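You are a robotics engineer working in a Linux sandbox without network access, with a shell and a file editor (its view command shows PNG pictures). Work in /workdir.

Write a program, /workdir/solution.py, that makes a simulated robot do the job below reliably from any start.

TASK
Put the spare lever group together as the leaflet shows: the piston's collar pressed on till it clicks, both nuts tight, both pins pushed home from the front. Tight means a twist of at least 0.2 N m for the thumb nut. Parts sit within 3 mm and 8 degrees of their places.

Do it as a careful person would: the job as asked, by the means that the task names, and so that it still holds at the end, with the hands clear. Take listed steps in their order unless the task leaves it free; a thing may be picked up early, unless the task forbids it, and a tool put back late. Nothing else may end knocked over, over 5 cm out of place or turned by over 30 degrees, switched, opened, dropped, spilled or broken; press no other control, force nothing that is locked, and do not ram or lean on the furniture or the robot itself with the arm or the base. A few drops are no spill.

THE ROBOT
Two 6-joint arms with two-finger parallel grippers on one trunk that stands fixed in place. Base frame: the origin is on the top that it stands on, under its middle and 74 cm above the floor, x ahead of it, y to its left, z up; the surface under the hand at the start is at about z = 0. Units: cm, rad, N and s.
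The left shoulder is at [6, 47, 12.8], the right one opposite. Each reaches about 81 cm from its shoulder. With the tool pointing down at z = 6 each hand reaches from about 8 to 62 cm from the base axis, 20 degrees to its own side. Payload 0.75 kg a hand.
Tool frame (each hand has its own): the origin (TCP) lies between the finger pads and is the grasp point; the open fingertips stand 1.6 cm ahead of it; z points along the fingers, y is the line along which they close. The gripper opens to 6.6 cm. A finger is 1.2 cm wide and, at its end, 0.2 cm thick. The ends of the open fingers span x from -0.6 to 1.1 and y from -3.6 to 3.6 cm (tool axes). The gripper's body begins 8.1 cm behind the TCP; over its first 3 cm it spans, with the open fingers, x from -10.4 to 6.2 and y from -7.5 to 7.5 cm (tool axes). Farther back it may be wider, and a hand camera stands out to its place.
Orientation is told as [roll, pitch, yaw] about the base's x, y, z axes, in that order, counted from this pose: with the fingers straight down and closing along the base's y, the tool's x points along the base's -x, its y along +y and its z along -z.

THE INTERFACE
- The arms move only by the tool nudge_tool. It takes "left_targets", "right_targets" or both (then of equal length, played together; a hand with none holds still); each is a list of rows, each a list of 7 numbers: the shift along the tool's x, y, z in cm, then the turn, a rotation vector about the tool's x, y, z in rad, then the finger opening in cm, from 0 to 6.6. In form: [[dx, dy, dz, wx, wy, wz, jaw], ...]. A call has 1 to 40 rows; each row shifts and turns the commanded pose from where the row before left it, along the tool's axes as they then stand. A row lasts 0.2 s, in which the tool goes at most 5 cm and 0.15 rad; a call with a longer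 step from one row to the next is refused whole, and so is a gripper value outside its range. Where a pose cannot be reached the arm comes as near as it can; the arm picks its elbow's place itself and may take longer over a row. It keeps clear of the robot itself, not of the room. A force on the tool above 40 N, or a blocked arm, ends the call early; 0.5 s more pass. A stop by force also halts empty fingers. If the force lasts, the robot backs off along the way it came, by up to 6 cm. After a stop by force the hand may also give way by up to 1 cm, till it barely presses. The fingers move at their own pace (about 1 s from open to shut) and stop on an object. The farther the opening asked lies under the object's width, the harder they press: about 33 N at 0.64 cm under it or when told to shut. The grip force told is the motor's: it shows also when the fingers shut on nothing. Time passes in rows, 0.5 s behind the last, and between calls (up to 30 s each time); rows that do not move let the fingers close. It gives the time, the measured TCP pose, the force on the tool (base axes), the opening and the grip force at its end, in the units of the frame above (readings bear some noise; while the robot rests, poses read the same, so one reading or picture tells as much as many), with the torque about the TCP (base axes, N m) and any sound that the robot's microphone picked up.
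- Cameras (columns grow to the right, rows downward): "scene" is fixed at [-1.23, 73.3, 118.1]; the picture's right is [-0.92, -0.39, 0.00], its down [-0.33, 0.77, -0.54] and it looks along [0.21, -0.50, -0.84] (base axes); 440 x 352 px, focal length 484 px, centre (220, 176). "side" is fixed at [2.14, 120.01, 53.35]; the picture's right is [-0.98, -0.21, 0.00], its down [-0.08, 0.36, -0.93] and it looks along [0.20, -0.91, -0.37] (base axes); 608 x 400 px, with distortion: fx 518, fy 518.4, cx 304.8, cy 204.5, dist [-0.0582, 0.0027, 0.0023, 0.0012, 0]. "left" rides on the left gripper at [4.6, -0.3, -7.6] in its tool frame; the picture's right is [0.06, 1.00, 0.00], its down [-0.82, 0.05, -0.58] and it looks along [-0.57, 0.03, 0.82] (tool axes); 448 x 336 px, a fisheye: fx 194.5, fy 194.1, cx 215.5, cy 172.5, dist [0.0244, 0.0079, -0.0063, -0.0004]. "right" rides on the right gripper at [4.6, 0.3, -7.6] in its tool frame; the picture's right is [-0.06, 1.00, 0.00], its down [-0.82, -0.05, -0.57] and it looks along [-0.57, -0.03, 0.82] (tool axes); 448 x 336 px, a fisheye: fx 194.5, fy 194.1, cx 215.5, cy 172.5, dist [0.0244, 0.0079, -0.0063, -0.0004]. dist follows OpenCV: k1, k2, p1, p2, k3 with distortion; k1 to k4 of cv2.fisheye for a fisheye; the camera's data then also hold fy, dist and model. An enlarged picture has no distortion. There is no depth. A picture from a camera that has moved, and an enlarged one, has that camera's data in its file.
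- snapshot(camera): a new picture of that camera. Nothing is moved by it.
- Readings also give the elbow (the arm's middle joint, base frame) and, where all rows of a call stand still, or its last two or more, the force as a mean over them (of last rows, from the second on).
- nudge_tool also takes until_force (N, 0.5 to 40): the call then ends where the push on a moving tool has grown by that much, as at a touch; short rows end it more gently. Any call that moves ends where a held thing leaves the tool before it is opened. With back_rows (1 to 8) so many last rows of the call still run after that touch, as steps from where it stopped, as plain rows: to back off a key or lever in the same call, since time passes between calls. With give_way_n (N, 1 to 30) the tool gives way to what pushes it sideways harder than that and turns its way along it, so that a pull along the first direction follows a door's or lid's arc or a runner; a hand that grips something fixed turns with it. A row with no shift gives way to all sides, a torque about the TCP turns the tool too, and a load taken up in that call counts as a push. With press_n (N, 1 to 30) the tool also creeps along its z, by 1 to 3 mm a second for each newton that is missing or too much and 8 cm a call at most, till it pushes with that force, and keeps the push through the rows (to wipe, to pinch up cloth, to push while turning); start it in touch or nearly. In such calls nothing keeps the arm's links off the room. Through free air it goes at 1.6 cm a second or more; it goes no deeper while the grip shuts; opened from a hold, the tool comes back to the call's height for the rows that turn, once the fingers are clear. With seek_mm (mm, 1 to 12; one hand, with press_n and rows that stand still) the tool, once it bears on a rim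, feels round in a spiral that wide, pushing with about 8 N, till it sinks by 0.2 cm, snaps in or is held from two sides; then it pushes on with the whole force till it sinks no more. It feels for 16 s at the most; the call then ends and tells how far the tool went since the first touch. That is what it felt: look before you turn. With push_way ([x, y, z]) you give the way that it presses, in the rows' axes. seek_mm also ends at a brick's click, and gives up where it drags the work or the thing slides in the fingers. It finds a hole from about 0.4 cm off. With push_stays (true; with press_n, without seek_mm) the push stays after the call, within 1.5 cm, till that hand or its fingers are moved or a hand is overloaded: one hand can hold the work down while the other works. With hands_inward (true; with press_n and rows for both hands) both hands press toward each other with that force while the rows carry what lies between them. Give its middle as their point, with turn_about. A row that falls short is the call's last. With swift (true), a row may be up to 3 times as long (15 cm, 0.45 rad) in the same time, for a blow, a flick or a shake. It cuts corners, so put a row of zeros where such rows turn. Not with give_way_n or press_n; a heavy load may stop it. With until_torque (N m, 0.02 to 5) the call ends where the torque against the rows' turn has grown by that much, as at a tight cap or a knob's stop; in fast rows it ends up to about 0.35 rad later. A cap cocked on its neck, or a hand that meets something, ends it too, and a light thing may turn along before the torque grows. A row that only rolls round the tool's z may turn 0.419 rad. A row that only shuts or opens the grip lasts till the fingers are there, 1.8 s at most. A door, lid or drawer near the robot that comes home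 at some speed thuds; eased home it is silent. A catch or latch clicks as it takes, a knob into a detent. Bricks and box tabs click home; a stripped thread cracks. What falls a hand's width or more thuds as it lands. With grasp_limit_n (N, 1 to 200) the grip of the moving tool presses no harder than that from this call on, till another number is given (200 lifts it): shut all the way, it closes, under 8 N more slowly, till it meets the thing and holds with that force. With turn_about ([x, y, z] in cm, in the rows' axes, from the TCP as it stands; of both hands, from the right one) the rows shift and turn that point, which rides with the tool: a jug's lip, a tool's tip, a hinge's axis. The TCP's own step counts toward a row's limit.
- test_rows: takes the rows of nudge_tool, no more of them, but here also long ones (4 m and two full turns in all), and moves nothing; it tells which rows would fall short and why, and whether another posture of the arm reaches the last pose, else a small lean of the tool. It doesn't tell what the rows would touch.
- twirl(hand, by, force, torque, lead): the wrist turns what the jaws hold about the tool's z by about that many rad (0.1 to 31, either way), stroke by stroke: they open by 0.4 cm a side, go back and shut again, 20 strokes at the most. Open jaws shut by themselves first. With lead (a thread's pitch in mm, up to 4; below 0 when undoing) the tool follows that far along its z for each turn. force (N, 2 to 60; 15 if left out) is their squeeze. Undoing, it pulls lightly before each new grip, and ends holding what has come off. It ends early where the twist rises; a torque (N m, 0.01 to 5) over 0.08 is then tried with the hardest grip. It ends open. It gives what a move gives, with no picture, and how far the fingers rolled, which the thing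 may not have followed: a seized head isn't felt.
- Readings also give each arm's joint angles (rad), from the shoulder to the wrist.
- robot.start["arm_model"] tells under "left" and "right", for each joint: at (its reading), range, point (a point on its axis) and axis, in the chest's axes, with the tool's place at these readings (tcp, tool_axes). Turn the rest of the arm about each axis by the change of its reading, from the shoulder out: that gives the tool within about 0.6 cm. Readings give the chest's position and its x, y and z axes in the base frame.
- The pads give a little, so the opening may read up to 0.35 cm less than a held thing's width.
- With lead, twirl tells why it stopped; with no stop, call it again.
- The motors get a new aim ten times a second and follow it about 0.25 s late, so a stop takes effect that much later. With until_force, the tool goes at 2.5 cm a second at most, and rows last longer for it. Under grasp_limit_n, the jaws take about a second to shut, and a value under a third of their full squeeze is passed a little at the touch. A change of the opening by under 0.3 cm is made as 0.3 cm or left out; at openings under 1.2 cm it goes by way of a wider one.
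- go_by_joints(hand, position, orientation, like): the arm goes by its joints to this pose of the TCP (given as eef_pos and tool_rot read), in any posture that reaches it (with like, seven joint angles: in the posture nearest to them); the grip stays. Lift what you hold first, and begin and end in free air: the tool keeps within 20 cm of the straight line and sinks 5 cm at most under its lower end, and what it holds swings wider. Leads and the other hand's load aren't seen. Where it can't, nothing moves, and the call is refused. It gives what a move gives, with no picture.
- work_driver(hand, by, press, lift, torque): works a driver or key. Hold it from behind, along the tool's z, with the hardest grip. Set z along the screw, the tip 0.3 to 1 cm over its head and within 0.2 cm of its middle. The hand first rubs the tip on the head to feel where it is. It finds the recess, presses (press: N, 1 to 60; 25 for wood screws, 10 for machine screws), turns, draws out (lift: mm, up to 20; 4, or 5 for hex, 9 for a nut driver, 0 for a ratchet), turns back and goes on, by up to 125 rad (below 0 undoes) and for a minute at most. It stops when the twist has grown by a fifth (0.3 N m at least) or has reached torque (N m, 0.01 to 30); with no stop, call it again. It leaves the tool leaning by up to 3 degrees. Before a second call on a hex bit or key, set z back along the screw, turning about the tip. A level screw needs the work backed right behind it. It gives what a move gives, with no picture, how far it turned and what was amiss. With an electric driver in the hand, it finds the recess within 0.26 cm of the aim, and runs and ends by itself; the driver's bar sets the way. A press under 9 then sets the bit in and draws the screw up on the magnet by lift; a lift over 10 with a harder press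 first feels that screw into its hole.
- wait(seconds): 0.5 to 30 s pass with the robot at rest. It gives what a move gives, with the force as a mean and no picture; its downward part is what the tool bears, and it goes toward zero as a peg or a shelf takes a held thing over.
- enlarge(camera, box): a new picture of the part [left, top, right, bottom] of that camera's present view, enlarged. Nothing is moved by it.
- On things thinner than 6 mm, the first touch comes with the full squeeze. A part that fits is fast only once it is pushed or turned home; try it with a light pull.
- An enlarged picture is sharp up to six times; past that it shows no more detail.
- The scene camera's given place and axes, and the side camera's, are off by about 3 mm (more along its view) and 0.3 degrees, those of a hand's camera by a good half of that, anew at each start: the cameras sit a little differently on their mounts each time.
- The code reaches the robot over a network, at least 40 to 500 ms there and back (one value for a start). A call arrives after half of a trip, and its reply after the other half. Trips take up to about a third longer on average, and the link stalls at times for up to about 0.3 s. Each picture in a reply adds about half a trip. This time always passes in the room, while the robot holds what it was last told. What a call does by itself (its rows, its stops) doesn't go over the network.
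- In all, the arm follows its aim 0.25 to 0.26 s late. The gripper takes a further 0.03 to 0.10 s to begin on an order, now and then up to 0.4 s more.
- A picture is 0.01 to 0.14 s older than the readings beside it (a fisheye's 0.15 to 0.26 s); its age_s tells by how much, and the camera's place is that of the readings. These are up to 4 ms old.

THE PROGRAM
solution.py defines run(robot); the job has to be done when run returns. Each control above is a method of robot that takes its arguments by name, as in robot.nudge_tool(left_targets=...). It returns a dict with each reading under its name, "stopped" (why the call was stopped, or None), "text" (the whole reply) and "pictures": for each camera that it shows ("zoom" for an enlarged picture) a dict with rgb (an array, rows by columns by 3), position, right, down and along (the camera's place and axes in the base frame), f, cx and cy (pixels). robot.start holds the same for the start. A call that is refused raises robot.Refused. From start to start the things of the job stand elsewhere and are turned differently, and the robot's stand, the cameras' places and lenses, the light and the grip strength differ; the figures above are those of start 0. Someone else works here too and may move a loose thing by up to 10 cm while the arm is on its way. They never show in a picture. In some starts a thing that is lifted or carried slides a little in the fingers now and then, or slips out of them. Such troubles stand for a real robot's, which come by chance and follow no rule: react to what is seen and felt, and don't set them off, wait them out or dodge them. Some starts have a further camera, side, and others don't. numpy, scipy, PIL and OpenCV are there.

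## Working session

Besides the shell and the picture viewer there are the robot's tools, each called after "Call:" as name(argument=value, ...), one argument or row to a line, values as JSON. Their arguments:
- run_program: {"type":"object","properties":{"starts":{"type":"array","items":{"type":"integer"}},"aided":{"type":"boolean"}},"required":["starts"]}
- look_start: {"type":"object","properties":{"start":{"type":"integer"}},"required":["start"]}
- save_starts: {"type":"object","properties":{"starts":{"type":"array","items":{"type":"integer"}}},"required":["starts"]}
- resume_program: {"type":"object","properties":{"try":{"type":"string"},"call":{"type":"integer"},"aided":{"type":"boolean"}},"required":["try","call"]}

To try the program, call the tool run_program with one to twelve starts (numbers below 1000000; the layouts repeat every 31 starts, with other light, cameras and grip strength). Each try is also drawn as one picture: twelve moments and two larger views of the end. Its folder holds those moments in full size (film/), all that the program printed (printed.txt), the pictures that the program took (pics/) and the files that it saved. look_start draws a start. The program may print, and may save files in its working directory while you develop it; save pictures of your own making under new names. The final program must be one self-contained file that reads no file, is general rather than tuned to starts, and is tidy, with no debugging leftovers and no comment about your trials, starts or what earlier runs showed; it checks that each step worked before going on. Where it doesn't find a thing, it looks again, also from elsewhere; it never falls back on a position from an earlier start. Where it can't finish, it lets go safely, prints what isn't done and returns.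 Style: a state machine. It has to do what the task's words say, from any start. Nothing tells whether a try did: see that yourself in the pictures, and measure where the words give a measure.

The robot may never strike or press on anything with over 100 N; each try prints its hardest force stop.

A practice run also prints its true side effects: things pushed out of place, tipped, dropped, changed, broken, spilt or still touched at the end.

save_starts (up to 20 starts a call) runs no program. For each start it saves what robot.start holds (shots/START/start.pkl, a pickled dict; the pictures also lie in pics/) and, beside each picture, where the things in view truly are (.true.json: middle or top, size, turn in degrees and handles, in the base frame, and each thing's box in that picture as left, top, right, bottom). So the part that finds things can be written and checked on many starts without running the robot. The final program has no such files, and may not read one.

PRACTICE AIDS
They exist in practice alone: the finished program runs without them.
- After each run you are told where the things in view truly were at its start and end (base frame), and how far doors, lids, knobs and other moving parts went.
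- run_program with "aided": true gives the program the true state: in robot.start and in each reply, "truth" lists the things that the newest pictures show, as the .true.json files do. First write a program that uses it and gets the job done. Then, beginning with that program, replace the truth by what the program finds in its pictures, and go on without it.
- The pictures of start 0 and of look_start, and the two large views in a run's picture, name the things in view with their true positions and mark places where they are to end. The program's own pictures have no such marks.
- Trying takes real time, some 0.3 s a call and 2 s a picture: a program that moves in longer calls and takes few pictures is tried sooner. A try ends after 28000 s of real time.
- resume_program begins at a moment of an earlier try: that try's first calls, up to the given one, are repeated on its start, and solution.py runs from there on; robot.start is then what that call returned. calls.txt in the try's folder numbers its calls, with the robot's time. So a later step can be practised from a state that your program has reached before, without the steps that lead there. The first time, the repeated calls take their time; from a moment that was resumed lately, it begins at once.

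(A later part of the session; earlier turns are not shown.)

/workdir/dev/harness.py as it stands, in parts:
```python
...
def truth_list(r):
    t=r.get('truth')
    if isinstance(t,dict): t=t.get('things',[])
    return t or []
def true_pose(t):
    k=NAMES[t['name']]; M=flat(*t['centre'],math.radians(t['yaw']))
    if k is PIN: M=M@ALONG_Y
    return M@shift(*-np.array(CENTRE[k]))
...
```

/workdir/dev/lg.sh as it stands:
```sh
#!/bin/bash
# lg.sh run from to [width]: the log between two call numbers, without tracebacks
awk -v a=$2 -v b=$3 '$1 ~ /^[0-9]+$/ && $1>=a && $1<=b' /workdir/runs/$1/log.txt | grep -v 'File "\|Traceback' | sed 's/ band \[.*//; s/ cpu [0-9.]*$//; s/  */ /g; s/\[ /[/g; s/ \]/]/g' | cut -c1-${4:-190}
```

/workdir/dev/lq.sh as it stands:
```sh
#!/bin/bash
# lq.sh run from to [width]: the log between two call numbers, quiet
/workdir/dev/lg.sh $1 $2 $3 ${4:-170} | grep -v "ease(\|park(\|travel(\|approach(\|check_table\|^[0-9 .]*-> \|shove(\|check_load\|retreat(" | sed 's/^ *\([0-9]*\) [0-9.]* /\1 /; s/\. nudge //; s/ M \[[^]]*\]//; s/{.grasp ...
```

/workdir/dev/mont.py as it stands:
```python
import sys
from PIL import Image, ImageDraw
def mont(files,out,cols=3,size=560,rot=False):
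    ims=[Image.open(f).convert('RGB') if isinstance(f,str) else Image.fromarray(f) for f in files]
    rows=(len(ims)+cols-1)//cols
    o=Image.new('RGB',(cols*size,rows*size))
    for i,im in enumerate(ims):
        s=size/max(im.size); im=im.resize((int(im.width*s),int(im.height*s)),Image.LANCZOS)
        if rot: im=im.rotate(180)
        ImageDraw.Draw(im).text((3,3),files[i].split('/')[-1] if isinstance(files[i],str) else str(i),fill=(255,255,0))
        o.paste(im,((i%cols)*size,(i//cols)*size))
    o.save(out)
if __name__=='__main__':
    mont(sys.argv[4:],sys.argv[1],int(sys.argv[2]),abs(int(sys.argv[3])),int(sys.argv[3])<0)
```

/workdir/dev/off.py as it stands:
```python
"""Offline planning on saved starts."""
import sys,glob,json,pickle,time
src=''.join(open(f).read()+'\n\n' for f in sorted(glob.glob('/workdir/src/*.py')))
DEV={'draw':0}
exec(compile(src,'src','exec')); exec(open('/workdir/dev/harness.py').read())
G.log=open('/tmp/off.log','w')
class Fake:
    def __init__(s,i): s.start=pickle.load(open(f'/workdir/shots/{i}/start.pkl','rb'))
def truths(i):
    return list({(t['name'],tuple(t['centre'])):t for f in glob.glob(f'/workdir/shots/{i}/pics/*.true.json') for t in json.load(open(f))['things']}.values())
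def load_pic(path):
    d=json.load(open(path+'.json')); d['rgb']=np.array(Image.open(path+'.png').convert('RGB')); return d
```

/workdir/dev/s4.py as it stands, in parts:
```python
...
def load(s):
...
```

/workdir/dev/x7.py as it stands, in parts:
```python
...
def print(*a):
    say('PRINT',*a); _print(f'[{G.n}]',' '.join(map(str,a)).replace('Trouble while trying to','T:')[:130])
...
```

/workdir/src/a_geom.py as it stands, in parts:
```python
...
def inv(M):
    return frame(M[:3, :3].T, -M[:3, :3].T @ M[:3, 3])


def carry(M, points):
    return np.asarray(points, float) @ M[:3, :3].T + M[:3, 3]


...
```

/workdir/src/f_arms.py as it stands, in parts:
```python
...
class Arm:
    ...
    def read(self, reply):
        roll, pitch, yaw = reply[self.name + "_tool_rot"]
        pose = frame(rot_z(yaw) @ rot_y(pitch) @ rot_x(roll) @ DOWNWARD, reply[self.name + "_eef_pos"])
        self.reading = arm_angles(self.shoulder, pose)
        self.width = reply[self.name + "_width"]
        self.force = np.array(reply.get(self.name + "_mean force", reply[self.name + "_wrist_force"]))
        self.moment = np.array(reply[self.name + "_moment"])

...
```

```bash
cd /workdir && bash dev/lg.sh 046_start20 690 790 210
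```

```text
 690 1128.2 . nudge r 3 {'grasp_limit_n': 200} pos [20.42 6.19 16.75] F [-2. -3.9 -3.2] M [0.18 0. -0.05] w 2.51 0.1 
 690 1128.2 withdraw(right,_)
 691 1130.2 . nudge r 7 pos [20.54 6.34 21.18] F [-3.9 -11.7 -5.2] M [0.26 -0.07 -0.01] w 2.51 0.1 
 691 1130.2 STATE check | put the lever on | real 839
 692 1130.2 see group head OK score 0.73 n 163 chi 0.4 off [0.02 0. -0.] [0.1 0. 0.1] sd 0.08 err [-0.16 -0.11 0.03] tilt 0.1/0 yaw -75.6/-75.0
 692 1130.2 see lever OK score 0.63 n 459 chi 0.7 off [0.01 -0.05 -0.05] [0.8 -0.3 0.2] sd 0.28 err [-0.24 -0.13 0.09] tilt 0.8/0 yaw -75.9/-75.0
 692 1130.2 CHECKPOINT 16 692
 692 1130.2 STATE fetch | push a pin home | real 840
 692 1130.2 take(pin,_)
 693 1133.3 . nudge r 1 pos [20.52 6.35 21.23] F [-0.8 -3.8 1.3] M [-0.21 0.03 0.03] w 2.82 0.0 
 693 1133.3 approach(right,_)
 693 1133.3 park(left)
 693 1133.3 travel(right,_,_)
 694 1140.1 . nudge r 31 pos [31.08 -26.15 18.74] F [-3.2 -6.8 -3.1] M [0.17 -0.08 0.14] w 2.82 0.2 
 694 1140.1 check_table(right)
 696 1142.3 . nudge r 7 pos [31.03 -25.44 8.97] F [0. 1.7 3.8] M [-0.21 0.11 -0.14] w 2.82 0.1 
 696 1142.3 sight(right,parts board)
 697 1142.3 see parts board OK score 0.67 n 291 chi 0.7 off [0.02 -0.05 -0.03] [-0.1 0.2 -0.] sd 0.13 err [-0.57 -0.34 0.02] tilt 0.2/0 yaw -90.0/-89.0
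 697 1142.3 sight(right,pin)
 698 1142.3 see pin OK score 0.67 n 88 chi 10.4 off [0.03 -0.05 0.17] [-1.1 0.2 -0.1] sd 0.11 err [-0.46 -0.35 -0.06] tilt 89.6/91 yaw -89.7/-89.0
 699 1145.0 . nudge r 8 pos [31.23 -25.98 4.09] F [-0.7 1.8 4.] M [-0.22 0.06 -0.14] w 2.82 0.1 
 699 1145.0 settled across 0.20 along -0.15 turn 0.4
 699 1145.0 sight(right,pin)
 700 1145.0 see pin OK score 0.61 n 165 chi 6.0 off [-0.07 0.01 0.1] [-0.2 -1.3 1.1] sd 0.10 err [-0.39 -0.43 -0.07] tilt 89.4/91 yaw -90.1/-89.0
 701 1146.2 . nudge r 2 pos [31.46 -26.06 4.17] F [-2.9 -2.9 -1.3] M [-0.09 0.1 -0.1] w 2.82 0.1 
 702 1147.2 . nudge r 2 pos [31.23 -25.94 4.21] F [0.6 -1.7 -1.] M [0.24 -0.05 0.16] w 2.82 0.3 
 702 1147.2 settled across 0.06 along -0.21 turn 0.7
 702 1147.2 ease(right,_,0.90)
 703 1148.7 . nudge r 4 pos [32.07 -26.03 4.2] F [-2.9 -2.4 -1.5] M [-0.19 0.07 -0.18] w 2.82 0.1 
 704 1150.5 . nudge r 6 pos [33.34 -25.72 4.36] F [-4.4 -7.1 0.1] M [0.22 -0.09 0.12] w 2.82 0.0 
 705 1151.9 . nudge r 4 pos [34.02 -26.02 4.31] F [-0.7 -0.8 -0.6] M [-0.16 0.07 -0.18] w 2.82 0.0 
 705 1151.9 -> 0.08
 705 1151.9 settled across 0.09 along 0.03 turn 0.6
 706 1152.7 . nudge r 1 pos [34.03 -26.02 4.32] F [0. 2.3 -0.2] M [-0.23 0.07 -0.15] w 2.82 0.1 
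 707 1153.9 . nudge r 1 {'grasp_limit_n': 200} pos [34.02 -26.02 4.32] F [-0.4 -1. 0.5] M [0.16 -0.04 0.1] w 1.24 27.5 
 707 1153.9 draw_out(right,_)
 707 1153.9 ease(right,_,0.70)
 708 1155.1 . nudge r 3 pos [33.49 -26.01 4.32] F [1. -1.3 -0.5] M [0.22 -0.06 0.2] w 1.24 28.1 
 709 1156.3 . nudge r 3 pos [32.9 -25.94 4.33] F [3.9 1. 0.2] M [0.19 -0.18 0.21] w 1.24 28.2 
 710 1157.7 . nudge r 4 pos [31.95 -26.05 4.32] F [5.1 8.5 -2.4] M [-0.19 0.07 -0.04] w 1.24 28.2 
 711 1159.0 . nudge r 3 pos [31.39 -26.2 4.3] F [0.4 -2.2 -0.4] M [0.23 -0.06 0.15] w 1.24 28.0 
 712 1160.4 . nudge r 4 pos [30.59 -26.22 4.09] F [4.2 7.2 -1.1] M [-0.19 0.06 -0.11] w 1.24 28.0 
 712 1160.4 -> -0.05
 713 1160.4 see pin OK score 0.55 n 166 chi 1.1 off [-0.01 0.05 -0.12] [0.1 0.2 -0.2] sd 0.13 err [-0.45 -0.28 0.05] tilt 89.6/89 yaw 149.8/-89.0
 713 1160.4 see parts board OK score 0.79 n 250 chi 1.4 off [-0.02 0.03 0.02] [0.2 -0.3 0.1] sd 0.44 err [-0.41 -0.22 0.02] tilt 0.2/0 yaw -90.3/-89.0
 714 1163.0 . nudge r 7 pos [30.63 -26.14 8.37] F [-0.7 -1.4 -4.6] M [0.23 -0.09 0.13] w 1.24 28.3 
 715 1163.0 see pin OK score 0.54 n 256 chi 1.3 off [-0. 0.02 -0.08] [0.4 0.1 -0.1] sd 0.08 err [-0.51 -0.2 0.1] tilt 89.7/89 yaw 150.0/-90.0
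 715 1163.0 PLAN right cost 3.98 grip 1.09 home
 715 1163.0 STATE fit | push a pin home | real 855
 715 1163.0 bring(right,_,_)
 715 1163.0 approach(right,_)
 715 1163.0 park(left)
 715 1163.0 travel(right,_,_)
 716 1171.0 . nudge r 35 pos [16.31 11.44 19.37] F [-2. -16.5 -5.6] M [0.19 0.03 0.06] w 1.24 27.8 
 716 1171.0 check_table(right)
 718 1172.5 . nudge r 4 pos [13.13 11.38 18.79] F [1.2 15.1 2.2] M [-0.24 0.05 -0.05] w 1.24 27.7 
 719 1172.5 see pin OK score 0.58 n 135 chi 0.5 off [0. -0.01 0.05] [-0.1 0.1 -0.1] sd 0.07 err [-0.07 -0.04 -0.01] tilt 89.2/90 yaw -151.9/-75.0
 719 1172.5 see lever OK score 0.58 n 79 chi 0.5 off [0.07 0.05 0.] [-0.2 0.1 0.1] sd 0.14 err [-0.22 -0.1 0.11] tilt 0.8/0 yaw -76.0/-75.0
 719 1172.5 see group head OK score 0.61 n 340 chi 4.8 off [0.05 0.07 -0.14] [-0. 0.3 -0.] sd 0.10 err [-0.17 -0.14 0.03] tilt 0.2/0 yaw -75.4/-75.0
 720 1174.4 . nudge r 4 pos [13.01 11.35 16.09] F [0.2 18.1 2.7] M [-0.25 -0.03 -0.03] w 1.24 27.7 
 720 1174.4 settled across 0.07 along 0.02 turn 0.3
 721 1174.4 see pin OK score 0.55 n 123 chi 1.1 off [-0.01 -0.01 0.06] [-0.2 -0.3 0.3] sd 0.08 err [-0.02 0.02 -0.24] tilt 90.0/89 yaw -151.7/-76.0
 721 1174.4 see lever OK score 0.60 n 178 chi 1.5 off [-0.02 -0.01 0.03] [-0. 0.2 0.4] sd 0.07 err [-0.25 -0.15 0.02] tilt 0.6/0 yaw -75.9/-75.0
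 721 1174.4 see group head OK score 0.64 n 256 chi 1.2 off [0.02 0.02 0.] [0. 0.1 -0.1] sd 0.05 err [-0.16 -0.13 0.03] tilt 0.2/0 yaw -75.4/-75.0
 722 1176.0 . nudge r 3 pos [13.69 11.47 16.2] F [-0.8 -4.8 -1.9] M [-0.11 0.01 -0.05] w 1.24 28.2 
 722 1176.0 settled across 0.06 along 0.16 turn 0.2
 722 1176.0 ease(right,_,1.20,_)
 723 1178.1 . nudge r 7 pos [14.38 11.56 16.39] F [-2.6 -9.1 -3.7] M [-0.01 -0.07 -0.06] w 1.24 28.2 
 723 1178.1 -> 0.51
 723 1178.1 ease(right,_,1.20,_)
 724 1180.3 . nudge r 8 pos [13. 11.19 16.23] F [1.4 13.6 -0.3] M [0.15 0.06 0.06] w 1.24 28.2 
 724 1180.3 -> -0.03
 725 1180.3 see pin OK score 0.56 n 123 chi 0.1 off [-0. -0. 0.03] [-0.3 -0.1 0.1] sd 0.13 err [-0.01 0.08 -0.23] tilt 89.5/89 yaw -151.4/-75.0
 725 1180.3 see lever OK score 0.60 n 173 chi 1.0 off [0.01 -0.03 0.03] [-0.1 -0.1 0.3] sd 0.10 err [-0.26 -0.12 -0.01] tilt 0.5/0 yaw -76.1/-75.0
 725 1180.3 see group head OK score 0.63 n 257 chi 1.0 off [0.02 0. 0.01] [0.1 0.1 -0.2] sd 0.06 err [-0.15 -0.09 0.03] tilt 0.2/0 yaw -75.4/-75.0
 726 1182.0 . nudge r 3 pos [13.8 11.37 16.44] F [-1.2 -9. -3.2] M [-0.06 -0.05 -0.05] w 1.24 27.3 
 727 1183.0 . nudge r 2 pos [13.75 11.56 16.09] F [0.4 -15.4 -3.6] M [0.23 0. 0.06] w 1.24 27.9 
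 727 1183.0 settled across 0.08 along 0.09 turn 0.3
 727 1183.0 ease(right,_,1.20,_)
 728 1185.0 . nudge r 7 pos [14.86 11.75 16.1] F [-2.4 -15.5 -4.3] M [0.22 -0.1 0.08] w 1.24 28.5 
 728 1185.0 -> -0.01
 728 1185.0 ease(right,_,0.90,_)
 729 1186.4 . nudge r 4 pos [15.5 12.03 16.09] F [-3.4 -14.6 -4.7] M [0.23 -0.05 0.04] w 1.24 28.5 
 730 1188.4 . nudge r 7 pos [16.42 12.3 16.08] F [-3.2 -12.2 -3.7] M [0.18 0. 0.02] w 1.24 27.8 
 731 1189.4 . nudge r 2 pos [16.43 12.3 16.08] F [-0.7 1.1 -2.8] M [-0.08 0.19 0.03] w 1.24 27.5 
 732 1190.6 . nudge r 2 pos [16.43 12.3 16.11] F [-2.7 -11. -9.8] M [0.24 0.12 0.14] w 1.24 28.0 
 732 1190.6 -> 0.21
 732 1190.6 push_on(right,_,0.50,35.00)
 732 1190.6 shove(right,_,0.25)
 733 1192.2 . nudge r 5 pos [16.44 12.26 16.19] F [-3.5 -9.1 -7.] M [0.13 0.11 0.06] w 1.24 28.1 
 733 1192.2 -> 0.00
 733 1192.2 shove(right,_,0.25)
 734 1193.8 . nudge r 5 pos [16.47 12.26 16.23] F [-4.4 -12.1 -7.7] M [0.08 0.04 0.03] w 1.24 28.1 
 734 1193.8 -> 0.03
 734 1193.8 shove(right,_,0.25)
 735 1195.5 . nudge r 5 pos [16.66 12.37 16.21] F [-3.3 -4.6 -4.2] M [-0.29 0.25 -0.06] w 1.24 28.3 
 735 1195.5 -> 0.20
 735 1195.5 shove(right,_,-0.52)
 736 1197.3 . nudge r 6 pos [16.74 12.43 16.13] F [-1.1 14.8 5.7] M [-0.28 0.1 -0.07] w 1.24 27.8 
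 736 1197.3 -> 0.12
 736 1197.3 -> 0.23
 736 1197.3 let_go(right,_,_)
 737 1198.1 . nudge r 1 pos [16.74 12.43 16.13] F [-0.3 8.8 2.7] M [-0.13 0.1 -0.06] w 1.24 28.0 
 738 1199.5 . nudge r 3 {'grasp_limit_n': 200} pos [16.88 12.42 16.17] F [-0.7 -0.7 -1.4] M [0.03 0.03 0.01] w 2.26 0.3 
 738 1199.5 withdraw(right,_)
 739 1201.5 . nudge r 7 pos [15.73 12.02 19.4] F [-0.2 0.6 -5.1] M [0.2 -0.06 0.] w 2.26 0.1 
 739 1201.5 STATE check | push a pin home | real 892
 740 1201.5 see lever OK score 0.72 n 218 chi 10.1 off [0.13 -0.04 0.05] [-0.2 0.2 0.1] sd 0.06 err [-0.18 -0.23 -0.05] tilt 0.5/0 yaw -75.8/-75.0
 740 1201.5 see pin OK score 0.73 n 82 chi 7.3 off [0.03 -0.2 0.25] [-3.2 0.5 -0.2] sd 0.25 err [0.09 0.01 -0.38] tilt 87.1/94 yaw -151.6/-73.0
 740 1201.5 PRINT The pin is not in its place; taking it again.
 740 1201.5 STATE fetch | push a pin home | real 893
 740 1201.5 take(pin,_)
 741 1203.3 . nudge l 1 pos [25.46 47.29 30.53] F [1.8 -0.5 0.3] M [0.05 -0.06 0.02] w 2.79 0.1 
 741 1203.3 approach(left,_)
 741 1203.3 park(right)
 741 1203.3 travel(right,_)
 742 1212.1 . nudge r 40 pos [27.03 -47.62 29.66] F [6.6 1.3 3.8] M [-0.09 -0.26 -0.08] w 2.26 0.0 
 743 1212.9 . nudge r 1 pos [26.98 -47.64 29.67] F [7. 0.6 3.8] M [-0.07 -0.24 -0.03] w 2.26 0.0 
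 744 1213.9 . nudge r 2 pos [26.84 -47.37 30.01] F [0.2 -1.6 -4.9] M [0.05 -0.22 0.06] w 2.26 0.0 
 744 1213.9 travel(left,_,_)
 745 1221.8 . nudge l 36 pos [16.14 11.71 25.11] F [-0.3 -1.5 3.8] M [0.08 0.05 0.15] w 2.79 0.0 
 745 1221.8 check_table(left)
 747 1223.3 . nudge l 4 pos [13.24 11.63 24.16] F [1.5 0.6 2.4] M [-0.14 0.13 -0.17] w 2.79 0.1 
 747 1223.3 sight(left,lever)
 748 1223.3 see lever OK score 0.71 n 468 chi 1.1 off [-0.04 0.1 0.01] [-0.2 -0.2 0.3] sd 0.19 err [-0.27 -0.21 -0.06] tilt 0.6/0 yaw -76.1/-75.0
 748 1223.3 sight(left,pin)
 749 1223.3 see pin OK score 0.54 n 95 chi 10.7 off [0.21 0.15 -0.06] [2.2 -0.1 1.1] sd 0.13 err [-0.09 -0.1 -0.24] tilt 85.6/94 yaw -151.5/-73.0
 750 1227.2 . nudge l 13 pos [13.37 11.15 15.31] F [-0.4 -0.6 3.5] M [0.2 -0.01 0.13] w 2.79 0.2 
 750 1227.2 settled across 0.17 along 0.04 turn 0.1
 750 1227.2 sight(left,pin)
 751 1227.2 see pin OK score 0.65 n 132 chi 1.1 off [0. -0.03 0.04] [0. -0.1 0.7] sd 0.12 err [-0.06 -0.12 -0.26] tilt 85.5/94 yaw -151.7/-73.0
 752 1228.5 . nudge l 2 pos [13.3 11.31 15.29] F [0.9 1.2 -0.4] M [-0.13 0.01 -0.14] w 2.79 0.1 
 752 1228.5 settled across 0.07 along 0.07 turn 0.6
 752 1228.5 ease(left,_,0.90)
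 753 1229.9 . nudge l 4 pos [14.14 11.44 15.27] F [-1.8 -4.8 1.1] M [0.09 0. 0.17] w 2.79 0.0 
 754 1231.3 . nudge l 4 pos [15.11 11.83 15.12] F [-1.4 -7.6 0.4] M [0.11 0. 0.12] w 2.79 0.2 
 755 1232.7 . nudge l 4 pos [16.02 11.97 15.19] F [-0.6 -5.4 -1.4] M [-0.13 0.03 -0.12] w 2.79 0.0 
 756 1234.1 . nudge l 4 pos [16.98 12.26 15.3] F [-1.2 -8.5 -0.1] M [0.13 -0.11 0.13] w 2.79 0.1 
 756 1234.1 -> -0.03
 756 1234.1 settled across 0.03 along 0.04 turn 0.4
 757 1234.9 . nudge l 1 pos [16.96 12.29 15.26] F [-0.4 0.6 -1.7] M [0.12 -0.12 0.06] w 2.79 0.0 
 758 1236.1 . nudge l 1 {'grasp_limit_n': 200} pos [16.97 12.29 15.28] F [0. 1.6 0.6] M [-0.15 0.06 -0.19] w 1.24 28.2 
 758 1236.1 draw_out(left,_)
 758 1236.1 ease(left,_,0.70)
 759 1237.4 . nudge l 3 pos [16.44 12.2 15.3] F [2.9 2.6 0.8] M [-0.07 -0.01 -0.16] w 1.24 27.9 
 760 1238.8 . nudge l 4 pos [15.74 12.04 15.3] F [1.4 -1.5 0.1] M [0.06 -0.1 0.08] w 1.24 28.0 
 761 1240.0 . nudge l 3 pos [15.14 11.92 15.32] F [1.7 2.2 1.] M [-0.12 0.01 -0.15] w 1.24 28.3 
 762 1241.2 . nudge l 3 pos [14.5 11.92 15.32] F [-0.4 0.8 -0.7] M [0.08 -0.07 0.12] w 1.24 28.0 
 763 1242.6 . nudge l 4 pos [13.78 11.47 15.32] F [2.5 8.2 -1.5] M [-0.14 0.09 -0.17] w 1.24 27.9 
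 764 1244.0 . nudge l 4 pos [13.16 11.27 15.29] F [1.2 6. -0.6] M [0.02 0.09 0.03] w 1.24 28.1 
 764 1244.0 -> 0.05
 765 1244.0 see pin OK score 0.81 n 114 chi 0.8 off [0.02 0.03 -0.08] [-0.1 0.2 -0.6] sd 0.13 err [-0.1 -0.03 -0.19] tilt 85.5/93 yaw -16.2/-74.0
 765 1244.0 see lever OK score 0.76 n 450 chi 2.7 off [-0.01 0.04 -0.07] [-0.2 0. -0.4] sd 0.50 err [-0.22 -0.14 -0.07] tilt 0.4/0 yaw -75.8/-75.0
 766 1247.9 . nudge l 13 pos [12.88 11.31 23.45] F [0.5 -0.1 -5.1] M [-0.15 -0.01 -0.12] w 1.24 27.9 
 767 1247.9 see pin OK score 0.71 n 233 chi 0.9 off [0. 0.02 -0.07] [-0.4 -0. -0.] sd 0.08 err [-0.1 -0.1 -0.17] tilt 85.6/93 yaw -16.1/-74.0
 767 1247.9 PLAN left cost 0.50 grip 0.14 home
 767 1247.9 STATE fit | push a pin home | real 921
 767 1247.9 bring(left,_,_)
 767 1247.9 approach(left,_)
 767 1247.9 park(right)
 767 1247.9 travel(left,_,_)
 767 1247.9 check_table(left)
 769 1249.4 . nudge l 2 pos [13.14 11.34 22.96] F [-3.5 -8.4 2.1] M [0.12 -0.12 0.13] w 1.24 27.8 
 770 1249.4 see pin OK score 0.76 n 112 chi 0.2 off [-0. -0.01 0.03] [-0.1 -0. -0.] sd 0.07 err [-0.07 -0.07 -0.24] tilt 89.7/89 yaw -15.9/-77.0
 770 1249.4 see lever OK score 0.72 n 437 chi 1.5 off [-0.01 -0.01 0.07] [-0. -0.1 -0.] sd 0.12 err [-0.21 -0.2 -0.07] tilt 0.4/0 yaw -75.8/-75.0
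 770 1249.4 see group head OK score 0.73 n 319 chi 2.6 off [0.08 0.05 0.06] [-0.3 -0. 0.2] sd 0.11 err [-0.12 -0.07 0.03] tilt 0.1/0 yaw -75.3/-75.0
 771 1253.1 . nudge l 13 pos [13.55 11.34 15.64] F [-1.3 -2.1 3.7] M [0.18 0.01 0.16] w 1.24 28.2 
 771 1253.1 settled across 0.16 along -0.13 turn 0.3
 772 1253.1 see pin OK score 0.79 n 101 chi 0.3 off [0. -0. 0.02] [0.1 0.1 -0.3] sd 0.08 err [-0.07 -0.03 -0.18] tilt 89.8/89 yaw -15.6/-77.0
 772 1253.1 see lever OK score 0.70 n 535 chi 1.7 off [-0.05 0.02 -0.01] [-0.1 -0.1 -0.1] sd 0.06 err [-0.13 -0.15 -0.07] tilt 0.3/0 yaw -75.7/-75.0
 772 1253.1 see group head OK score 0.72 n 261 chi 2.7 off [-0.02 -0.01 0.05] [-0.1 0. 0.1] sd 0.06 err [-0.1 -0.06 0.03] tilt 0.1/0 yaw -75.4/-75.0
 773 1254.7 . nudge l 3 pos [14.18 11.53 15.48] F [-0.7 2. -1.] M [0.11 -0.11 0.11] w 1.24 28.2 
 774 1255.7 . nudge l 2 pos [14.18 11.52 15.49] F [-0.1 -1.7 -1.] M [0.06 -0.01 0.07] w 1.24 28.2 
 775 1256.8 . nudge l 2 pos [14.18 11.51 15.5] F [0.3 -0.8 -1.] M [0.03 -0.02 0.08] w 1.24 27.9 
 776 1257.8 . nudge l 2 pos [14.18 11.51 15.5] F [-0.5 0.2 -1.2] M [0.02 -0.01 0.08] w 1.24 28.0 
 776 1257.8 settled across 0.01 along 0.05 turn 0.9
 776 1257.8 ease(left,_,1.20,_)
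 777 1259.2 . nudge l 4 pos [15.18 11.73 15.46] F [-1. -7.7 1.6] M [0.17 -0.02 0.2] w 1.24 28.6 
 777 1259.2 -> 0.03
 777 1259.2 ease(left,_,0.90,_)
 778 1260.6 . nudge l 4 pos [15.93 11.88 15.47] F [-0.7 -1.6 -0.2] M [-0.12 0.14 -0.02] w 1.24 27.8 
 779 1262.6 . nudge l 7 pos [16.94 12.23 15.39] F [-0.7 -8.3 0.8] M [0.12 -0.1 0.1] w 1.24 27.9 
 779 1262.6 -> 0.06
 779 1262.6 push_on(left,_,0.50,35.00)
 779 1262.6 shove(left,_,0.25)
 780 1264.2 . nudge l 5 pos [17.05 12.3 15.42] F [-2.1 -8.3 0.2] M [0.16 -0.12 0.1] w 1.24 27.8 
 780 1264.2 -> 0.12
 780 1264.2 shove(left,_,0.25)
 781 1265.8 . nudge l 5 pos [17.05 12.31 15.42] F [-4.5 -9.4 0.4] M [0.12 -0.09 0.07] w 1.24 28.0 
 781 1265.8 -> -0.00
 781 1265.8 shove(left,_,0.25)
 782 1267.4 . nudge l 5 pos [17.06 12.3 15.42] F [-7.6 -6.9 1.1] M [0.14 -0.13 0.09] w 1.24 28.2 
 782 1267.4 -> -0.00
 782 1267.4 shove(left,_,-0.63)
 783 1269.4 . nudge l 7 pos [17.02 12.35 15.5] F [2.5 -7.5 -4.7] M [-0.16 0.17 -0.19] w 1.24 28.3 
 783 1269.4 -> -0.02
 783 1269.4 -> 0.12
 783 1269.4 let_go(left,_,_)
 784 1270.2 . nudge l 1 pos [17.01 12.35 15.5] F [3. -5.1 -4.8] M [-0.11 0.14 -0.16] w 1.24 27.9 
 785 1272.5 . nudge l 3 {'grasp_limit_n': 200} pos [17.01 12.34 15.5] F [1.6 -2. 1.] M [0. 0.04 0.04] w 2.26 0.1 
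 785 1272.5 withdraw(left,_)
 786 1275.3 . nudge l 11 pos [15.48 12.05 21.45] F [0.4 -0.8 -5.] M [-0.16 -0.04 -0.09] w 2.26 0.0 
 786 1275.3 STATE check | push a pin home | real 949
 787 1275.3 see lever OK score 0.68 n 508 chi 1.4 off [0.02 -0.05 -0.02] [-0. 0. 0.1] sd 0.06 err [-0.21 -0.15 -0.06] tilt 0.3/0 yaw -75.8/-75.0
 787 1275.3 see pin OK score 0.56 n 60 chi 0.6 off [0.02 0.03 -0.09] [-0.9 -0.2 0.7] sd 0.27 err [-0.01 -0.01 0.01] tilt 89.9/94 yaw -16.8/-69.0
 787 1275.3 CHECKPOINT 17 787
 787 1275.3 STATE fetch | push a pin home | real 950
 787 1275.3 take(pin,_)
 788 1277.1 . nudge r 1 pos [26.64 -47.38 30.54] F [1.6 0.2 2.] M [0.05 -0.07 0.03] w 2.76 0.0 
 788 1277.1 approach(right,_)
 788 1277.1 park(left)
 788 1277.1 travel(left,_)
 789 1285.2 . nudge l 37 pos [25.96 47.26 29.79] F [1. -1. -4.8] M [0.08 -0.2 0.04] w 2.26 0.1 
 790 1286.2 . nudge l 2 pos [25.62 47.16 30.17] F [2.9 1.4 -2.1] M [-0.07 0.08 -0.05] w 2.26 0.1 
 790 1286.2 travel(right,_,_)
```

```bash
cd /workdir && for r in 20 3 27 24 13 12 30; do echo == $r; grep -a -A3 "STATE check | push a pin" runs/046_start$r/log.txt | grep -a "see pin\|PRINT" | sed 's/  */ /g' | cut -c1-170; done; python3 dev/mont.py /tmp/m.png 3 420 runs/046_start20/v0740.jpg runs/046_start20/v0834.jpg runs/046_start20/v0880.jpg runs/046_start3/v0770.jpg runs/046_start3/v0821.jpg runs/046_start27/v0817.jpg
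```

```text
== 20
 740 1201.5 see pin OK score 0.73 n 82 chi 7.3 off [ 0.03 -0.2 0.25] [-3.2 0.5 -0.2] sd 0.25 err [ 0.09 0.01 -0.38] tilt 87.1/94 yaw -151.6/-73.0 cpu 0.0
 740 1201.5 PRINT The pin is not in its place; taking it again.
 787 1275.3 see pin OK score 0.56 n 60 chi 0.6 off [ 0.02 0.03 -0.09] [-0.9 -0.2 0.7] sd 0.27 err [-0.01 -0.01 0.01] tilt 89.9/94 yaw -16.8/-69.0 cpu 0.1
 834 1343.9 see pin OK score 0.69 n 49 chi 3.5 off [-0.08 -0.15 0.22] [-2.2 -0.2 0.3] sd 0.25 err [-0.03 -0.01 -0.32] tilt 88.1/94 yaw -151.6/-75.0 cpu 0.1
 834 1343.9 PRINT The pin is not in its place; taking it again.
 880 1410.2 see pin OK score 0.74 n 54 chi 2.7 off [ 0.04 -0.16 0.21] [-1.8 -0.3 0.1] sd 0.25 err [-0.09 -0.04 -0.31] tilt 88.2/94 yaw -165.2/-73.0 cpu 0.1
 880 1410.2 PRINT The pin is not in its place; taking it again.
 927 1465.2 see pin OK score 0.75 n 54 chi 2.2 off [-0. -0.16 0.2 ] [-1.6 0.2 -0.3] sd 0.25 err [-0.15 -0.13 -0.29] tilt 88.4/94 yaw -165.0/-73.0 cpu 0.1
 927 1465.2 PRINT The pin is not in its place; taking it again.
 971 1515.9 see pin OK score 0.74 n 53 chi 2.5 off [-0.03 -0.16 0.19] [-1.7 0.5 -0.6] sd 0.26 err [-0.18 -0.12 -0.29] tilt 88.3/94 yaw -164.7/-71.0 cpu 0.1
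 971 1515.9 PRINT The pin is not in its place; taking it again.
== 3
 730 1297.4 see pin OK score 0.73 n 66 chi 4.1 off [0.05 0.07 0.09] [ 1.1 0.7 -2.2] sd 0.28 err [-0.49 0.09 -0.05] tilt 88.1/94 yaw -30.2/-175.0 cpu 0.0
 770 1362.8 see pin OK score 0.63 n 92 chi 10.6 off [0.09 0.35 0.27] [ 1.2 0.7 -2. ] sd 0.28 err [-0.39 0.11 0.01] tilt 88.2/94 yaw -30.4/-171.0 cpu 0.1
 770 1362.8 PRINT The pin is not in its place; taking it again.
 821 1445.9 see pin OK score 0.68 n 36 chi 3.2 off [-0.05 0.15 -0.23] [ 0.3 0.1 -2. ] sd 0.28 err [-0.4 0.17 0.24] tilt 89.1/94 yaw -59.0/-173.0 cpu 0.1
 821 1445.9 PRINT The pin is not in its place; taking it again.
 864 1502.2 see pin OK score 0.63 n 63 chi 7.9 off [-0.01 -0.07 0.04] [ 3.6 0.2 -1.1] sd 0.31 err [-0.39 0.16 -0.03] tilt 87.2/94 yaw -75.2/-173.0 cpu 0.1
== 27
 747 1225.5 see pin OK score 0.65 n 72 chi 0.7 off [-0.05 -0.08 0.1 ] [-0.6 -0.1 0.3] sd 0.29 err [ 0.28 0.05 -0.19] tilt 90.7/94 yaw -78.2/174.0 cpu 0.1
 817 1357.2 see pin OK score 0.79 n 54 chi 2.9 off [ 0.02 -0.15 0.2 ] [-1.9 -0.7 0.4] sd 0.25 err [ 0.23 -0.01 -0.29] tilt 88.7/94 yaw 86.4/178.0 cpu 0.1
 817 1357.2 PRINT The pin is not in its place; taking it again.
 861 1412.7 see pin OK score 0.58 n 63 chi 12.3 off [-0.02 0.06 0.05] [4.8 0.1 0.1] sd 0.30 err [ 0.18 0.15 -0.07] tilt 86.5/94 yaw -78.8/177.0 cpu 0.1
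== 24
 898 1459.2 see pin OK score 0.67 n 72 chi 9.9 off [-0.01 0.07 0.04] [ 4.2 -0.2 -0.9] sd 0.27 err [ 0.21 0.28 -0.05] tilt 86.9/94 yaw 28.5/-82.0 cpu 0.1
 942 1521.1 see pin OK score 0.63 n 64 chi 0.2 off [ 0.01 0.06 -0.04] [ 0.4 -0.1 0.1] sd 0.27 err [0.27 0.27 0.03] tilt 89.8/93 yaw 29.8/-88.0 cpu 0.1
== 13
 849 1497.3 see pin OK score 0.71 n 60 chi 7.8 off [0.04 0.11 0.08] [ 2.5 0.4 -2.7] sd 0.28 err [-0.07 0.11 -0.05] tilt 87.4/94 yaw 9.2/-138.0 cpu 0.0
 903 1578.8 see pin OK score 0.68 n 65 chi 8.5 off [0.08 0.07 0.09] [ 1.4 0.7 -3.6] sd 0.28 err [ 0.04 0.17 -0.11] tilt 87.1/94 yaw 11.1/-135.0 cpu 0.1
== 12
 875 1401.6 see pin OK score 0.73 n 69 chi 7.7 off [0.01 0.04 0.09] [ 1.1 0.6 -3.7] sd 0.25 err [-0.32 -0.27 -0.08] tilt 87.6/94 yaw 62.4/-69.0 cpu 0.1
 921 1461.9 see pin OK score 0.62 n 56 chi 9.4 off [0.02 0.07 0.06] [ 4. -0.2 -1.2] sd 0.27 err [-0.37 -0.26 -0.03] tilt 87.1/94 yaw 44.9/-64.0 cpu 0.1
== 30
 794 1497.8 see pin OK score 0.63 n 73 chi 1.5 off [-0.02 0.03 -0.06] [-1.6 -0.1 0.1] sd 0.29 err [-0.24 0.08 0.06] tilt 91.0/94 yaw -103.9/168.0 cpu 0.1
 866 1640.7 see pin OK score 0.62 n 49 chi 0.1 off [ 0.01 -0.03 -0.01] [-0.1 0.2 -0.5] sd 0.30 err [-0.23 0.03 -0. ] tilt 89.8/94 yaw -103.4/168.0 cpu 0.1
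```

View /tmp/m.png

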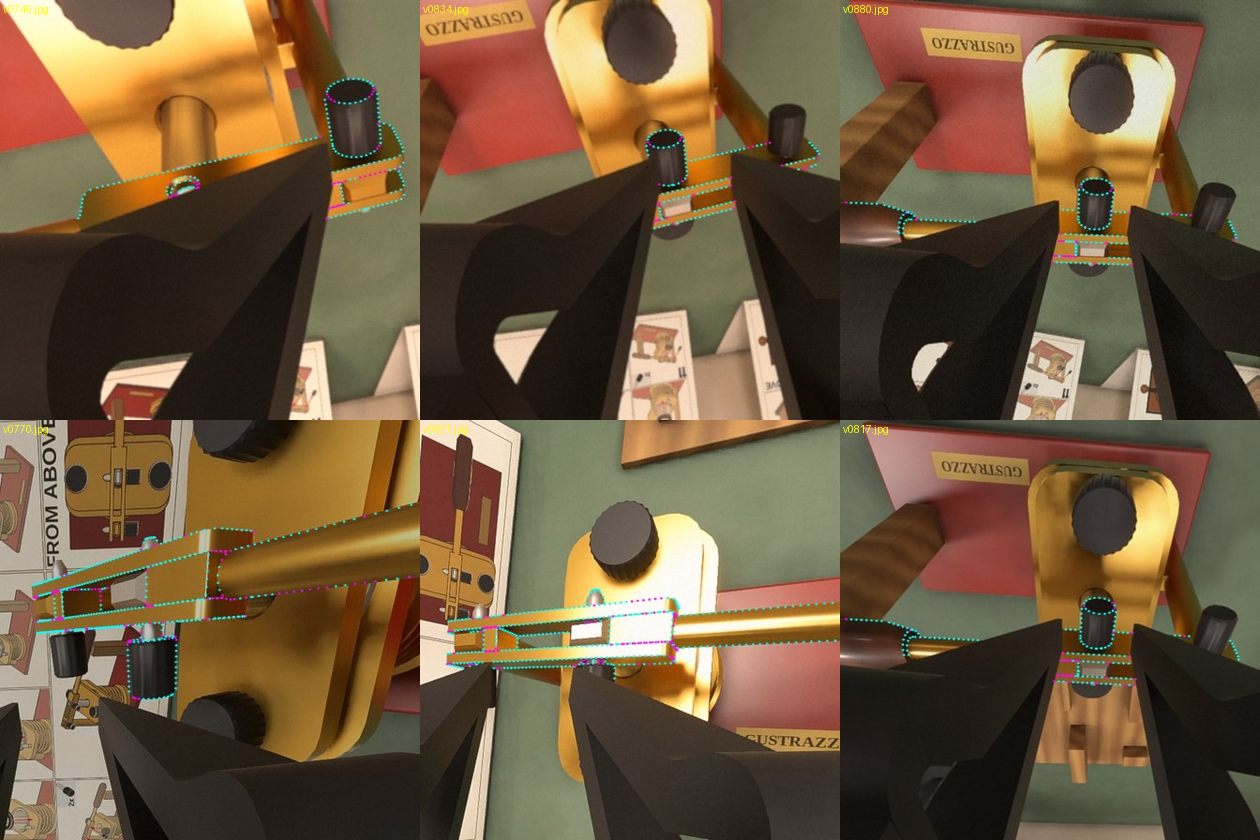

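```bash
cd /workdir && cat > dev/fin.py <<'E'
"""final truth in the head's frame"""
exec(open('/workdir/dev/off.py').read())
for run in sys.argv[1:]:
    T={}
    for n,name,k,r in pickle.load(open(f'/workdir/runs/{run}/calls.pkl','rb')):
        L=truth_list(r)
        for nm in {t['name'] for t in L}:
            mine=[t for t in L if t['name']==nm]
            if len(mine)>=len(T.get(nm,[])): T[nm]=mine
    H=inv(true_pose(T['spare group head'][0]))
    print(run,*[f"{nm[-5:]} {carry(H,t['centre'])-c}" for nm,c in (('hand lever',(5.42,0,14.8)),('cross pin',(0,-.39,14.8)),('thumb nut',(0,0,11.4)),('piston collar',(0,0,7.0))) for t in T.get(nm,[])])
E
python3 dev/fin.py 046_start{3,13,12,24,27,20,30}; bash dev/lq.sh 046_start3 752 770
```

```text
046_start3 lever [-0.02  0.2   0.  ] s pin [-4.8  -0.21  0.  ] s pin [ 0.   -0.01  0.  ] b nut [ 0.1 -4.6  0. ] b nut [0.  4.6 0. ] ollar [ 0.1 -0.1  0.1]
046_start13 lever [-0.01  0.12  0.  ] s pin [-4.75 -0.23  0.  ] s pin [ 0.07 -0.1   0.  ] b nut [ 0.08 -4.67  0.  ] b nut [-0.02  4.55  0.  ] ollar [ 0.03 -0.06  0.1 ]
046_start12 lever [-0.03  0.12  0.  ] s pin [-4.78 -0.11  0.  ] s pin [ 0.03 -0.03  0.  ] b nut [-0.04 -4.67  0.  ] b nut [0.01 4.58 0.  ] ollar [ 0.04 -0.01  0.1 ]
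046_start24 lever [-0.02  0.1   0.  ] s pin [-4.8  -0.11  0.  ] s pin [ 0.   -0.01  0.  ] b nut [-0.  -4.6  0. ] b nut [0.  4.6 0. ] ollar [0.1 0.  0.1]
046_start27 lever [-0.02  0.07  0.  ] s pin [-4.78 -0.17  0.  ] s pin [ 0.02 -0.02  0.  ] b nut [ 0.04 -4.61  0.  ] b nut [0.05 4.6  0.  ] ollar [ 0.1 -0.1  0.1]
046_start20 lever [-0.03  0.15  0.  ] s pin [-4.77 -0.26  0.  ] s pin [ 0.06 -0.    0.  ] b nut [-0.05  4.6   0.  ] b nut [-0.01 -4.52  0.  ] ollar [0.07 0.02 0.1 ]
046_start30 lever [-0.04  0.24  0.  ] s pin [-4.76 -0.04  0.  ] s pin [0.07 0.03 0.  ] b nut [-0.02  4.56  0.  ] b nut [-0.   -4.61  0.  ] ollar [0.07 0.05 0.1 ]
752 r 29 pos [37.96 -0.71 20.23] F [-3.1 -12.4 -2.4] w 1.25 32.8 
754 r 2 pos [38.16 -0.23 19.09] F [-0.5 1.5 2.9] w 1.25 33.0 
755 see pin OK score 0.62 n 117 chi 0.1 off [0. -0.02 0.] [0.2 -0.1 0.2] sd 0.07 err [-0.35 0.12 -0.01] tilt 89.9/91 yaw -30.6/-17.0
755 see lever OK score 0.60 n 467 chi 1.4 off [-0.02 -0.04 0.02] [-0.2 0.2 0.] sd 0.14 err [-0.52 0.18 0.03] tilt 0.2/0 yaw -179.9/-179.0
755 see group head OK score 0.74 n 121 chi 5.5 off [0.08 0.02 -0.11] [0.2 0.1 -0.] sd 0.07 err [-0.33 0.14 0.] tilt 0.1/0 yaw -179.9/-179.0
756 r 4 pos [38.2 -0.03 16.12] F [0.2 2.7 3.2] w 1.25 32.8 
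756 settled across 0.02 along 0.07 turn 0.4
757 see pin OK score 0.66 n 107 chi 0.0 off [-0.01 -0. 0.01] [-0. -0. 0.1] sd 0.08 err [-0.37 0.16 -0.01] tilt 89.9/91 yaw -30.6/-22.0
757 see lever OK score 0.61 n 449 chi 0.7 off [-0.01 0.01 0.02] [-0. 0. 0.1] sd 0.04 err [-0.51 0.2 0.03] tilt 0.2/0 yaw 179.9/-179.0
757 see group head OK score 0.73 n 130 chi 2.0 off [0.03 0.02 -0.05] [0.1 0. 0.] sd 0.05 err [-0.34 0.16 0.] tilt 0.1/0 yaw -180.0/-179.0
758 r 3 pos [38.24 -0.9 15.95] F [3.8 13.7 -2.] w 1.25 32.9 
759 r 2 pos [38.2 -0.95 16.08] F [2.9 12.2 -1.9] w 1.25 32.6 
759 settled across 0.06 along -0.04 turn 0.1
760 r 4 pos [38.24 -1.84 16.12] F [3.5 13.1 -1.3] w 1.25 33.1 
761 r 4 pos [38.28 -2.8 16.09] F [4.2 13.3 -1.6] w 1.25 33.1 
762 r 4 pos [38.26 -3.69 16.06] F [4.3 12.2 -2.] w 1.25 33.3 
762 push_on(right,_,0.50,35.00)
763 r 5 pos [38.22 -3.77 16.1] F [4.4 14.4 -2.4] w 1.25 32.9 
764 r 5 pos [38.19 -3.79 16.1] F [5.8 17.5 -2.8] w 1.25 32.9 
765 r 5 pos [38.12 -3.83 16.11] F [6.7 17. -4.3] w 1.25 33.1 
766 r 7 pos [38.14 -3.86 16.24] F [2.7 -4.1 -8.9] w 1.25 32.9 
766 let_go(right,_,_)
767 r 1 pos [38.14 -3.85 16.23] F [3.2 4.9 -2.] w 1.25 32.5 
768 r 3 g200 pos [38.13 -3.85 16.24] F [1.4 3.5 -0.5] w 2.16 0.1 
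768 withdraw(right,_)
769 r 7 pos [38.08 -2.52 19.51] F [0.9 -0.3 -4.8] w 2.16 0.1 
769 STATE check | push a pin home | real 980
770 see lever OK score 0.67 n 560 chi 5.8 off [-0.04 -0. 0.06] [0.3 0.1 0.] sd 0.06 err [-0.49 0.22 0.03] tilt 0.3/0 yaw 179.8/-180.0
770 see pin OK score 0.63 n 92 chi 10.6 off [0.09 0.35 0.27] [1.2 0.7 -2.] sd 0.28 err [-0.39 0.11 0.01] tilt 88.2/94 yaw -30.4/-171.0
770 PRINT The pin is not in its place; taking it again.
770 STATE fetch | push a pin home | real 981
770 take(pin,_)
```

```bash
cd /workdir && cat > /tmp/a.py <<'E'
exec(open('/workdir/dev/off.py').read())
for run in sys.argv[1:]:
    H=None; out=[]; last=None
    for n,name,k,r in pickle.load(open(f'/workdir/runs/{run}/calls.pkl','rb')):
        L=truth_list(r); t=r.get('t',None) or t0; t0=t
        for x in L:
            if x['name']=='spare group head': H=inv(true_pose(x)); hh=(x['centre'],x['yaw'])
        P=[(round(carry(H,x['centre'])[0]),x['centre'][:2],round(carry(H,x['centre'])[1]+.39,2),x['tilt']) for x in L if x['name']=='cross pin' and x['centre'][2]>14 and abs(carry(H,x['centre'])[1])<1.2]
        if P and P!=last: out.append(f'{n}/{t:.0f}:'+' '.join(f'p{a}{c}' for a,b,c,d in P)); last=P
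    print(run,' | '.join(out))
E
python3 /tmp/a.py 046_start{3,13,12,24,27,20,30}
```

```text
046_start3 722/1285:p-50.04 | 726/1293:p-50.04 | 728/1295:p-5-0.06 | 760/1348:p-5-0.06 | 762/1351:p-5-0.06 p00.06 | 763/1352:p-5-0.06 p00.06 | 764/1354:p-5-0.06 p00.06 | 765/1356:p-5-0.06 p00.16 | 766/1358:p-5-0.06 p00.16 | 768/1361:p-5-0.06 p0-0.04 | 769/1363:p-5-0.06 p0-0.44 | 787/1395:p-5-0.06 p0-0.74 | 788/1397:p-5-0.06 | 803/1416:p-5-0.06 p0-0.14 | 804/1418:p-5-0.06 p00.06 | 806/1421:p-5-0.06 p00.16 | 807/1423:p-50.04 p00.26 | 808/1425:p-50.14 p00.36 | 809/1427:p-50.34 p00.46 | 810/1428:p-50.44 p00.56 | 811/1430:p-50.55 p00.76 | 812/1432:p-50.75 p00.86 | 813/1434:p-50.85 p00.96 | 814/1435:p-50.95 p01.06 | 815/1437:p-51.05 p01.16 | 816/1439:p-51.15 p01.26 | 817/1440:p-50.99 p01.19 | 818/1441:p-50.99 p01.19 | 819/1443:p-50.89 p01.09 | 820/1446:p-5-0.21 p0-0.21 | 836/1464:p-5-0.21 p0-0.21 | 837/1466:p-5-0.21 p0-0.61 | 838/1467:p-5-0.21 | 854/1487:p-5-0.21 p0-0.11 | 855/1489:p-5-0.21 p0-0.01 | 856/1490:p-5-0.21 p00.09 | 857/1492:p-5-0.11 p00.19 | 858/1494:p-5-0.11 p00.19 | 859/1496:p-50.09 p00.39 | 860/1498:p-5-0.01 p00.19 | 861/1499:p-5-0.21 p00.09 | 862/1500:p-5-0.21 p0-0.01
046_start13 840/1483:p-5-0.3 | 841/1484:p-5-0.02 | 845/1492:p-5-0.09 | 847/1495:p-5-0.09 | 848/1497:p-5-0.17 | 894/1565:p-5-0.23 | 895/1566:p-5-0.16 p0-0.16 | 896/1568:p-5-0.16 p00.06 | 898/1572:p-5-0.16 p00.06 | 899/1574:p-5-0.16 p00.06 | 900/1575:p-5-0.16 p00.06 | 901/1577:p-5-0.23 p0-0.02 | 902/1579:p-5-0.23 p0-0.1
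046_start12 864/1387:p-5-0.43 | 868/1392:p-5-0.33 | 869/1394:p-5-0.01 | 870/1396:p-5-0.01 | 871/1397:p-50.01 | 873/1400:p-5-0.01 | 874/1402:p-5-0.11 | 911/1448:p-5-0.11 | 912/1450:p-5-0.11 | 913/1451:p-5-0.01 p0-0.06 | 914/1453:p-5-0.11 p00.06 | 915/1454:p-5-0.11 p00.09 | 916/1456:p-5-0.08 p00.09 | 918/1458:p-5-0.11 p00.09 | 919/1460:p-5-0.11 p0-0.03
046_start24 890/1448:p-5-0.01 | 892/1451:p-5-0.01 | 893/1453:p-5-0.01 | 896/1457:p-5-0.01 | 934/1509:p-5-0.01 p0-0.01 | 936/1512:p-5-0.01 p00.09 | 937/1514:p-5-0.01 p00.09 | 938/1516:p-5-0.01 p00.09 | 940/1519:p-5-0.11 p0-0.01
046_start27 739/1214:p-5-0.17 | 740/1216:p-5-0.07 | 741/1218:p-50.03 | 745/1224:p-5-0.07 | 809/1346:p-5-0.07 p0-0.11 | 810/1347:p-5-0.07 p0-0.02 | 812/1351:p-5-0.07 p00.08 | 813/1353:p-5-0.07 p00.08 | 814/1353:p-5-0.07 p0-0.02 | 815/1355:p-5-0.17 p0-0.12 | 831/1379:p-5-0.17 p0-0.01 | 832/1380:p-5-0.17 p0-0.41 | 833/1381:p-5-0.17 | 853/1402:p-5-0.07 p0-0.01 | 854/1404:p-5-0.07 p00.09 | 856/1407:p-5-0.07 p00.08 | 857/1408:p-5-0.07 p00.08 | 859/1411:p-5-0.17 p0-0.02
046_start20 716/1171:p-4-0.69 | 730/1188:p-5-0.36 | 732/1191:p-5-0.36 | 733/1192:p-5-0.36 | 734/1194:p-5-0.26 | 735/1196:p-5-0.04 | 736/1197:p-5-0.04 | 738/1200:p-5-0.04 | 759/1237:p-5-0.55 | 779/1263:p-5-0.04 | 780/1264:p-50.05 | 781/1266:p-50.05 | 783/1269:p-50.08 | 785/1272:p-5-0.04 | 826/1333:p-5-0.04 p0-0.1 | 827/1334:p-5-0.04 p00.02 | 828/1336:p-5-0.04 p00.05 | 829/1338:p-5-0.04 p00.14 | 832/1342:p-5-0.07 p0-0.0 | 852/1376:p-5-0.07 p0-0.0 | 853/1377:p-5-0.07 p0-0.64 | 854/1378:p-5-0.07 | 855/1380:p-5-0.07 | 870/1396:p-5-0.07 | 871/1397:p-5-0.07 p0-0.22 | 872/1399:p-5-0.07 p00.09 | 875/1404:p-5-0.07 p00.09 | 878/1408:p-5-0.04 p00.02 | 879/1410:p-5-0.17 p0-0.0 | 898/1430:p-5-0.17 p0-0.0 | 899/1431:p-5-0.17 p0-0.54 | 900/1432:p-5-0.17 | 901/1433:p-5-0.17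 | 902/1435:p-5-0.26 | 915/1449:p-5-0.17 | 918/1452:p-5-0.17 p0-0.22 | 919/1454:p-5-0.17 p00.09 | 925/1463:p-5-0.26 p0-0.0 | 942/1481:p-5-0.26 p0-0.03 | 943/1482:p-5-0.26 p0-0.44 | 944/1484:p-5-0.26 | 958/1498:p-5-0.26 | 960/1501:p-5-0.26 p0-0.32 | 963/1505:p-5-0.26 p0-0.13 | 964/1507:p-5-0.26 p0-0.0 | 965/1508:p-5-0.26 p00.09 | 969/1514:p-5-0.26 p0-0.0
046_start30 786/1485:p-5-0.04 | 787/1487:p-50.06 | 790/1493:p-50.03 | 792/1496:p-50.06 | 855/1623:p-5-0.04 | 857/1626:p-5-0.04 | 858/1628:p-5-0.04 p00.03 | 859/1630:p-5-0.04 p00.13 | 860/1632:p-5-0.04 p00.13 | 862/1636:p-5-0.04 p00.1 | 864/1638:p-5-0.04 p00.03
```

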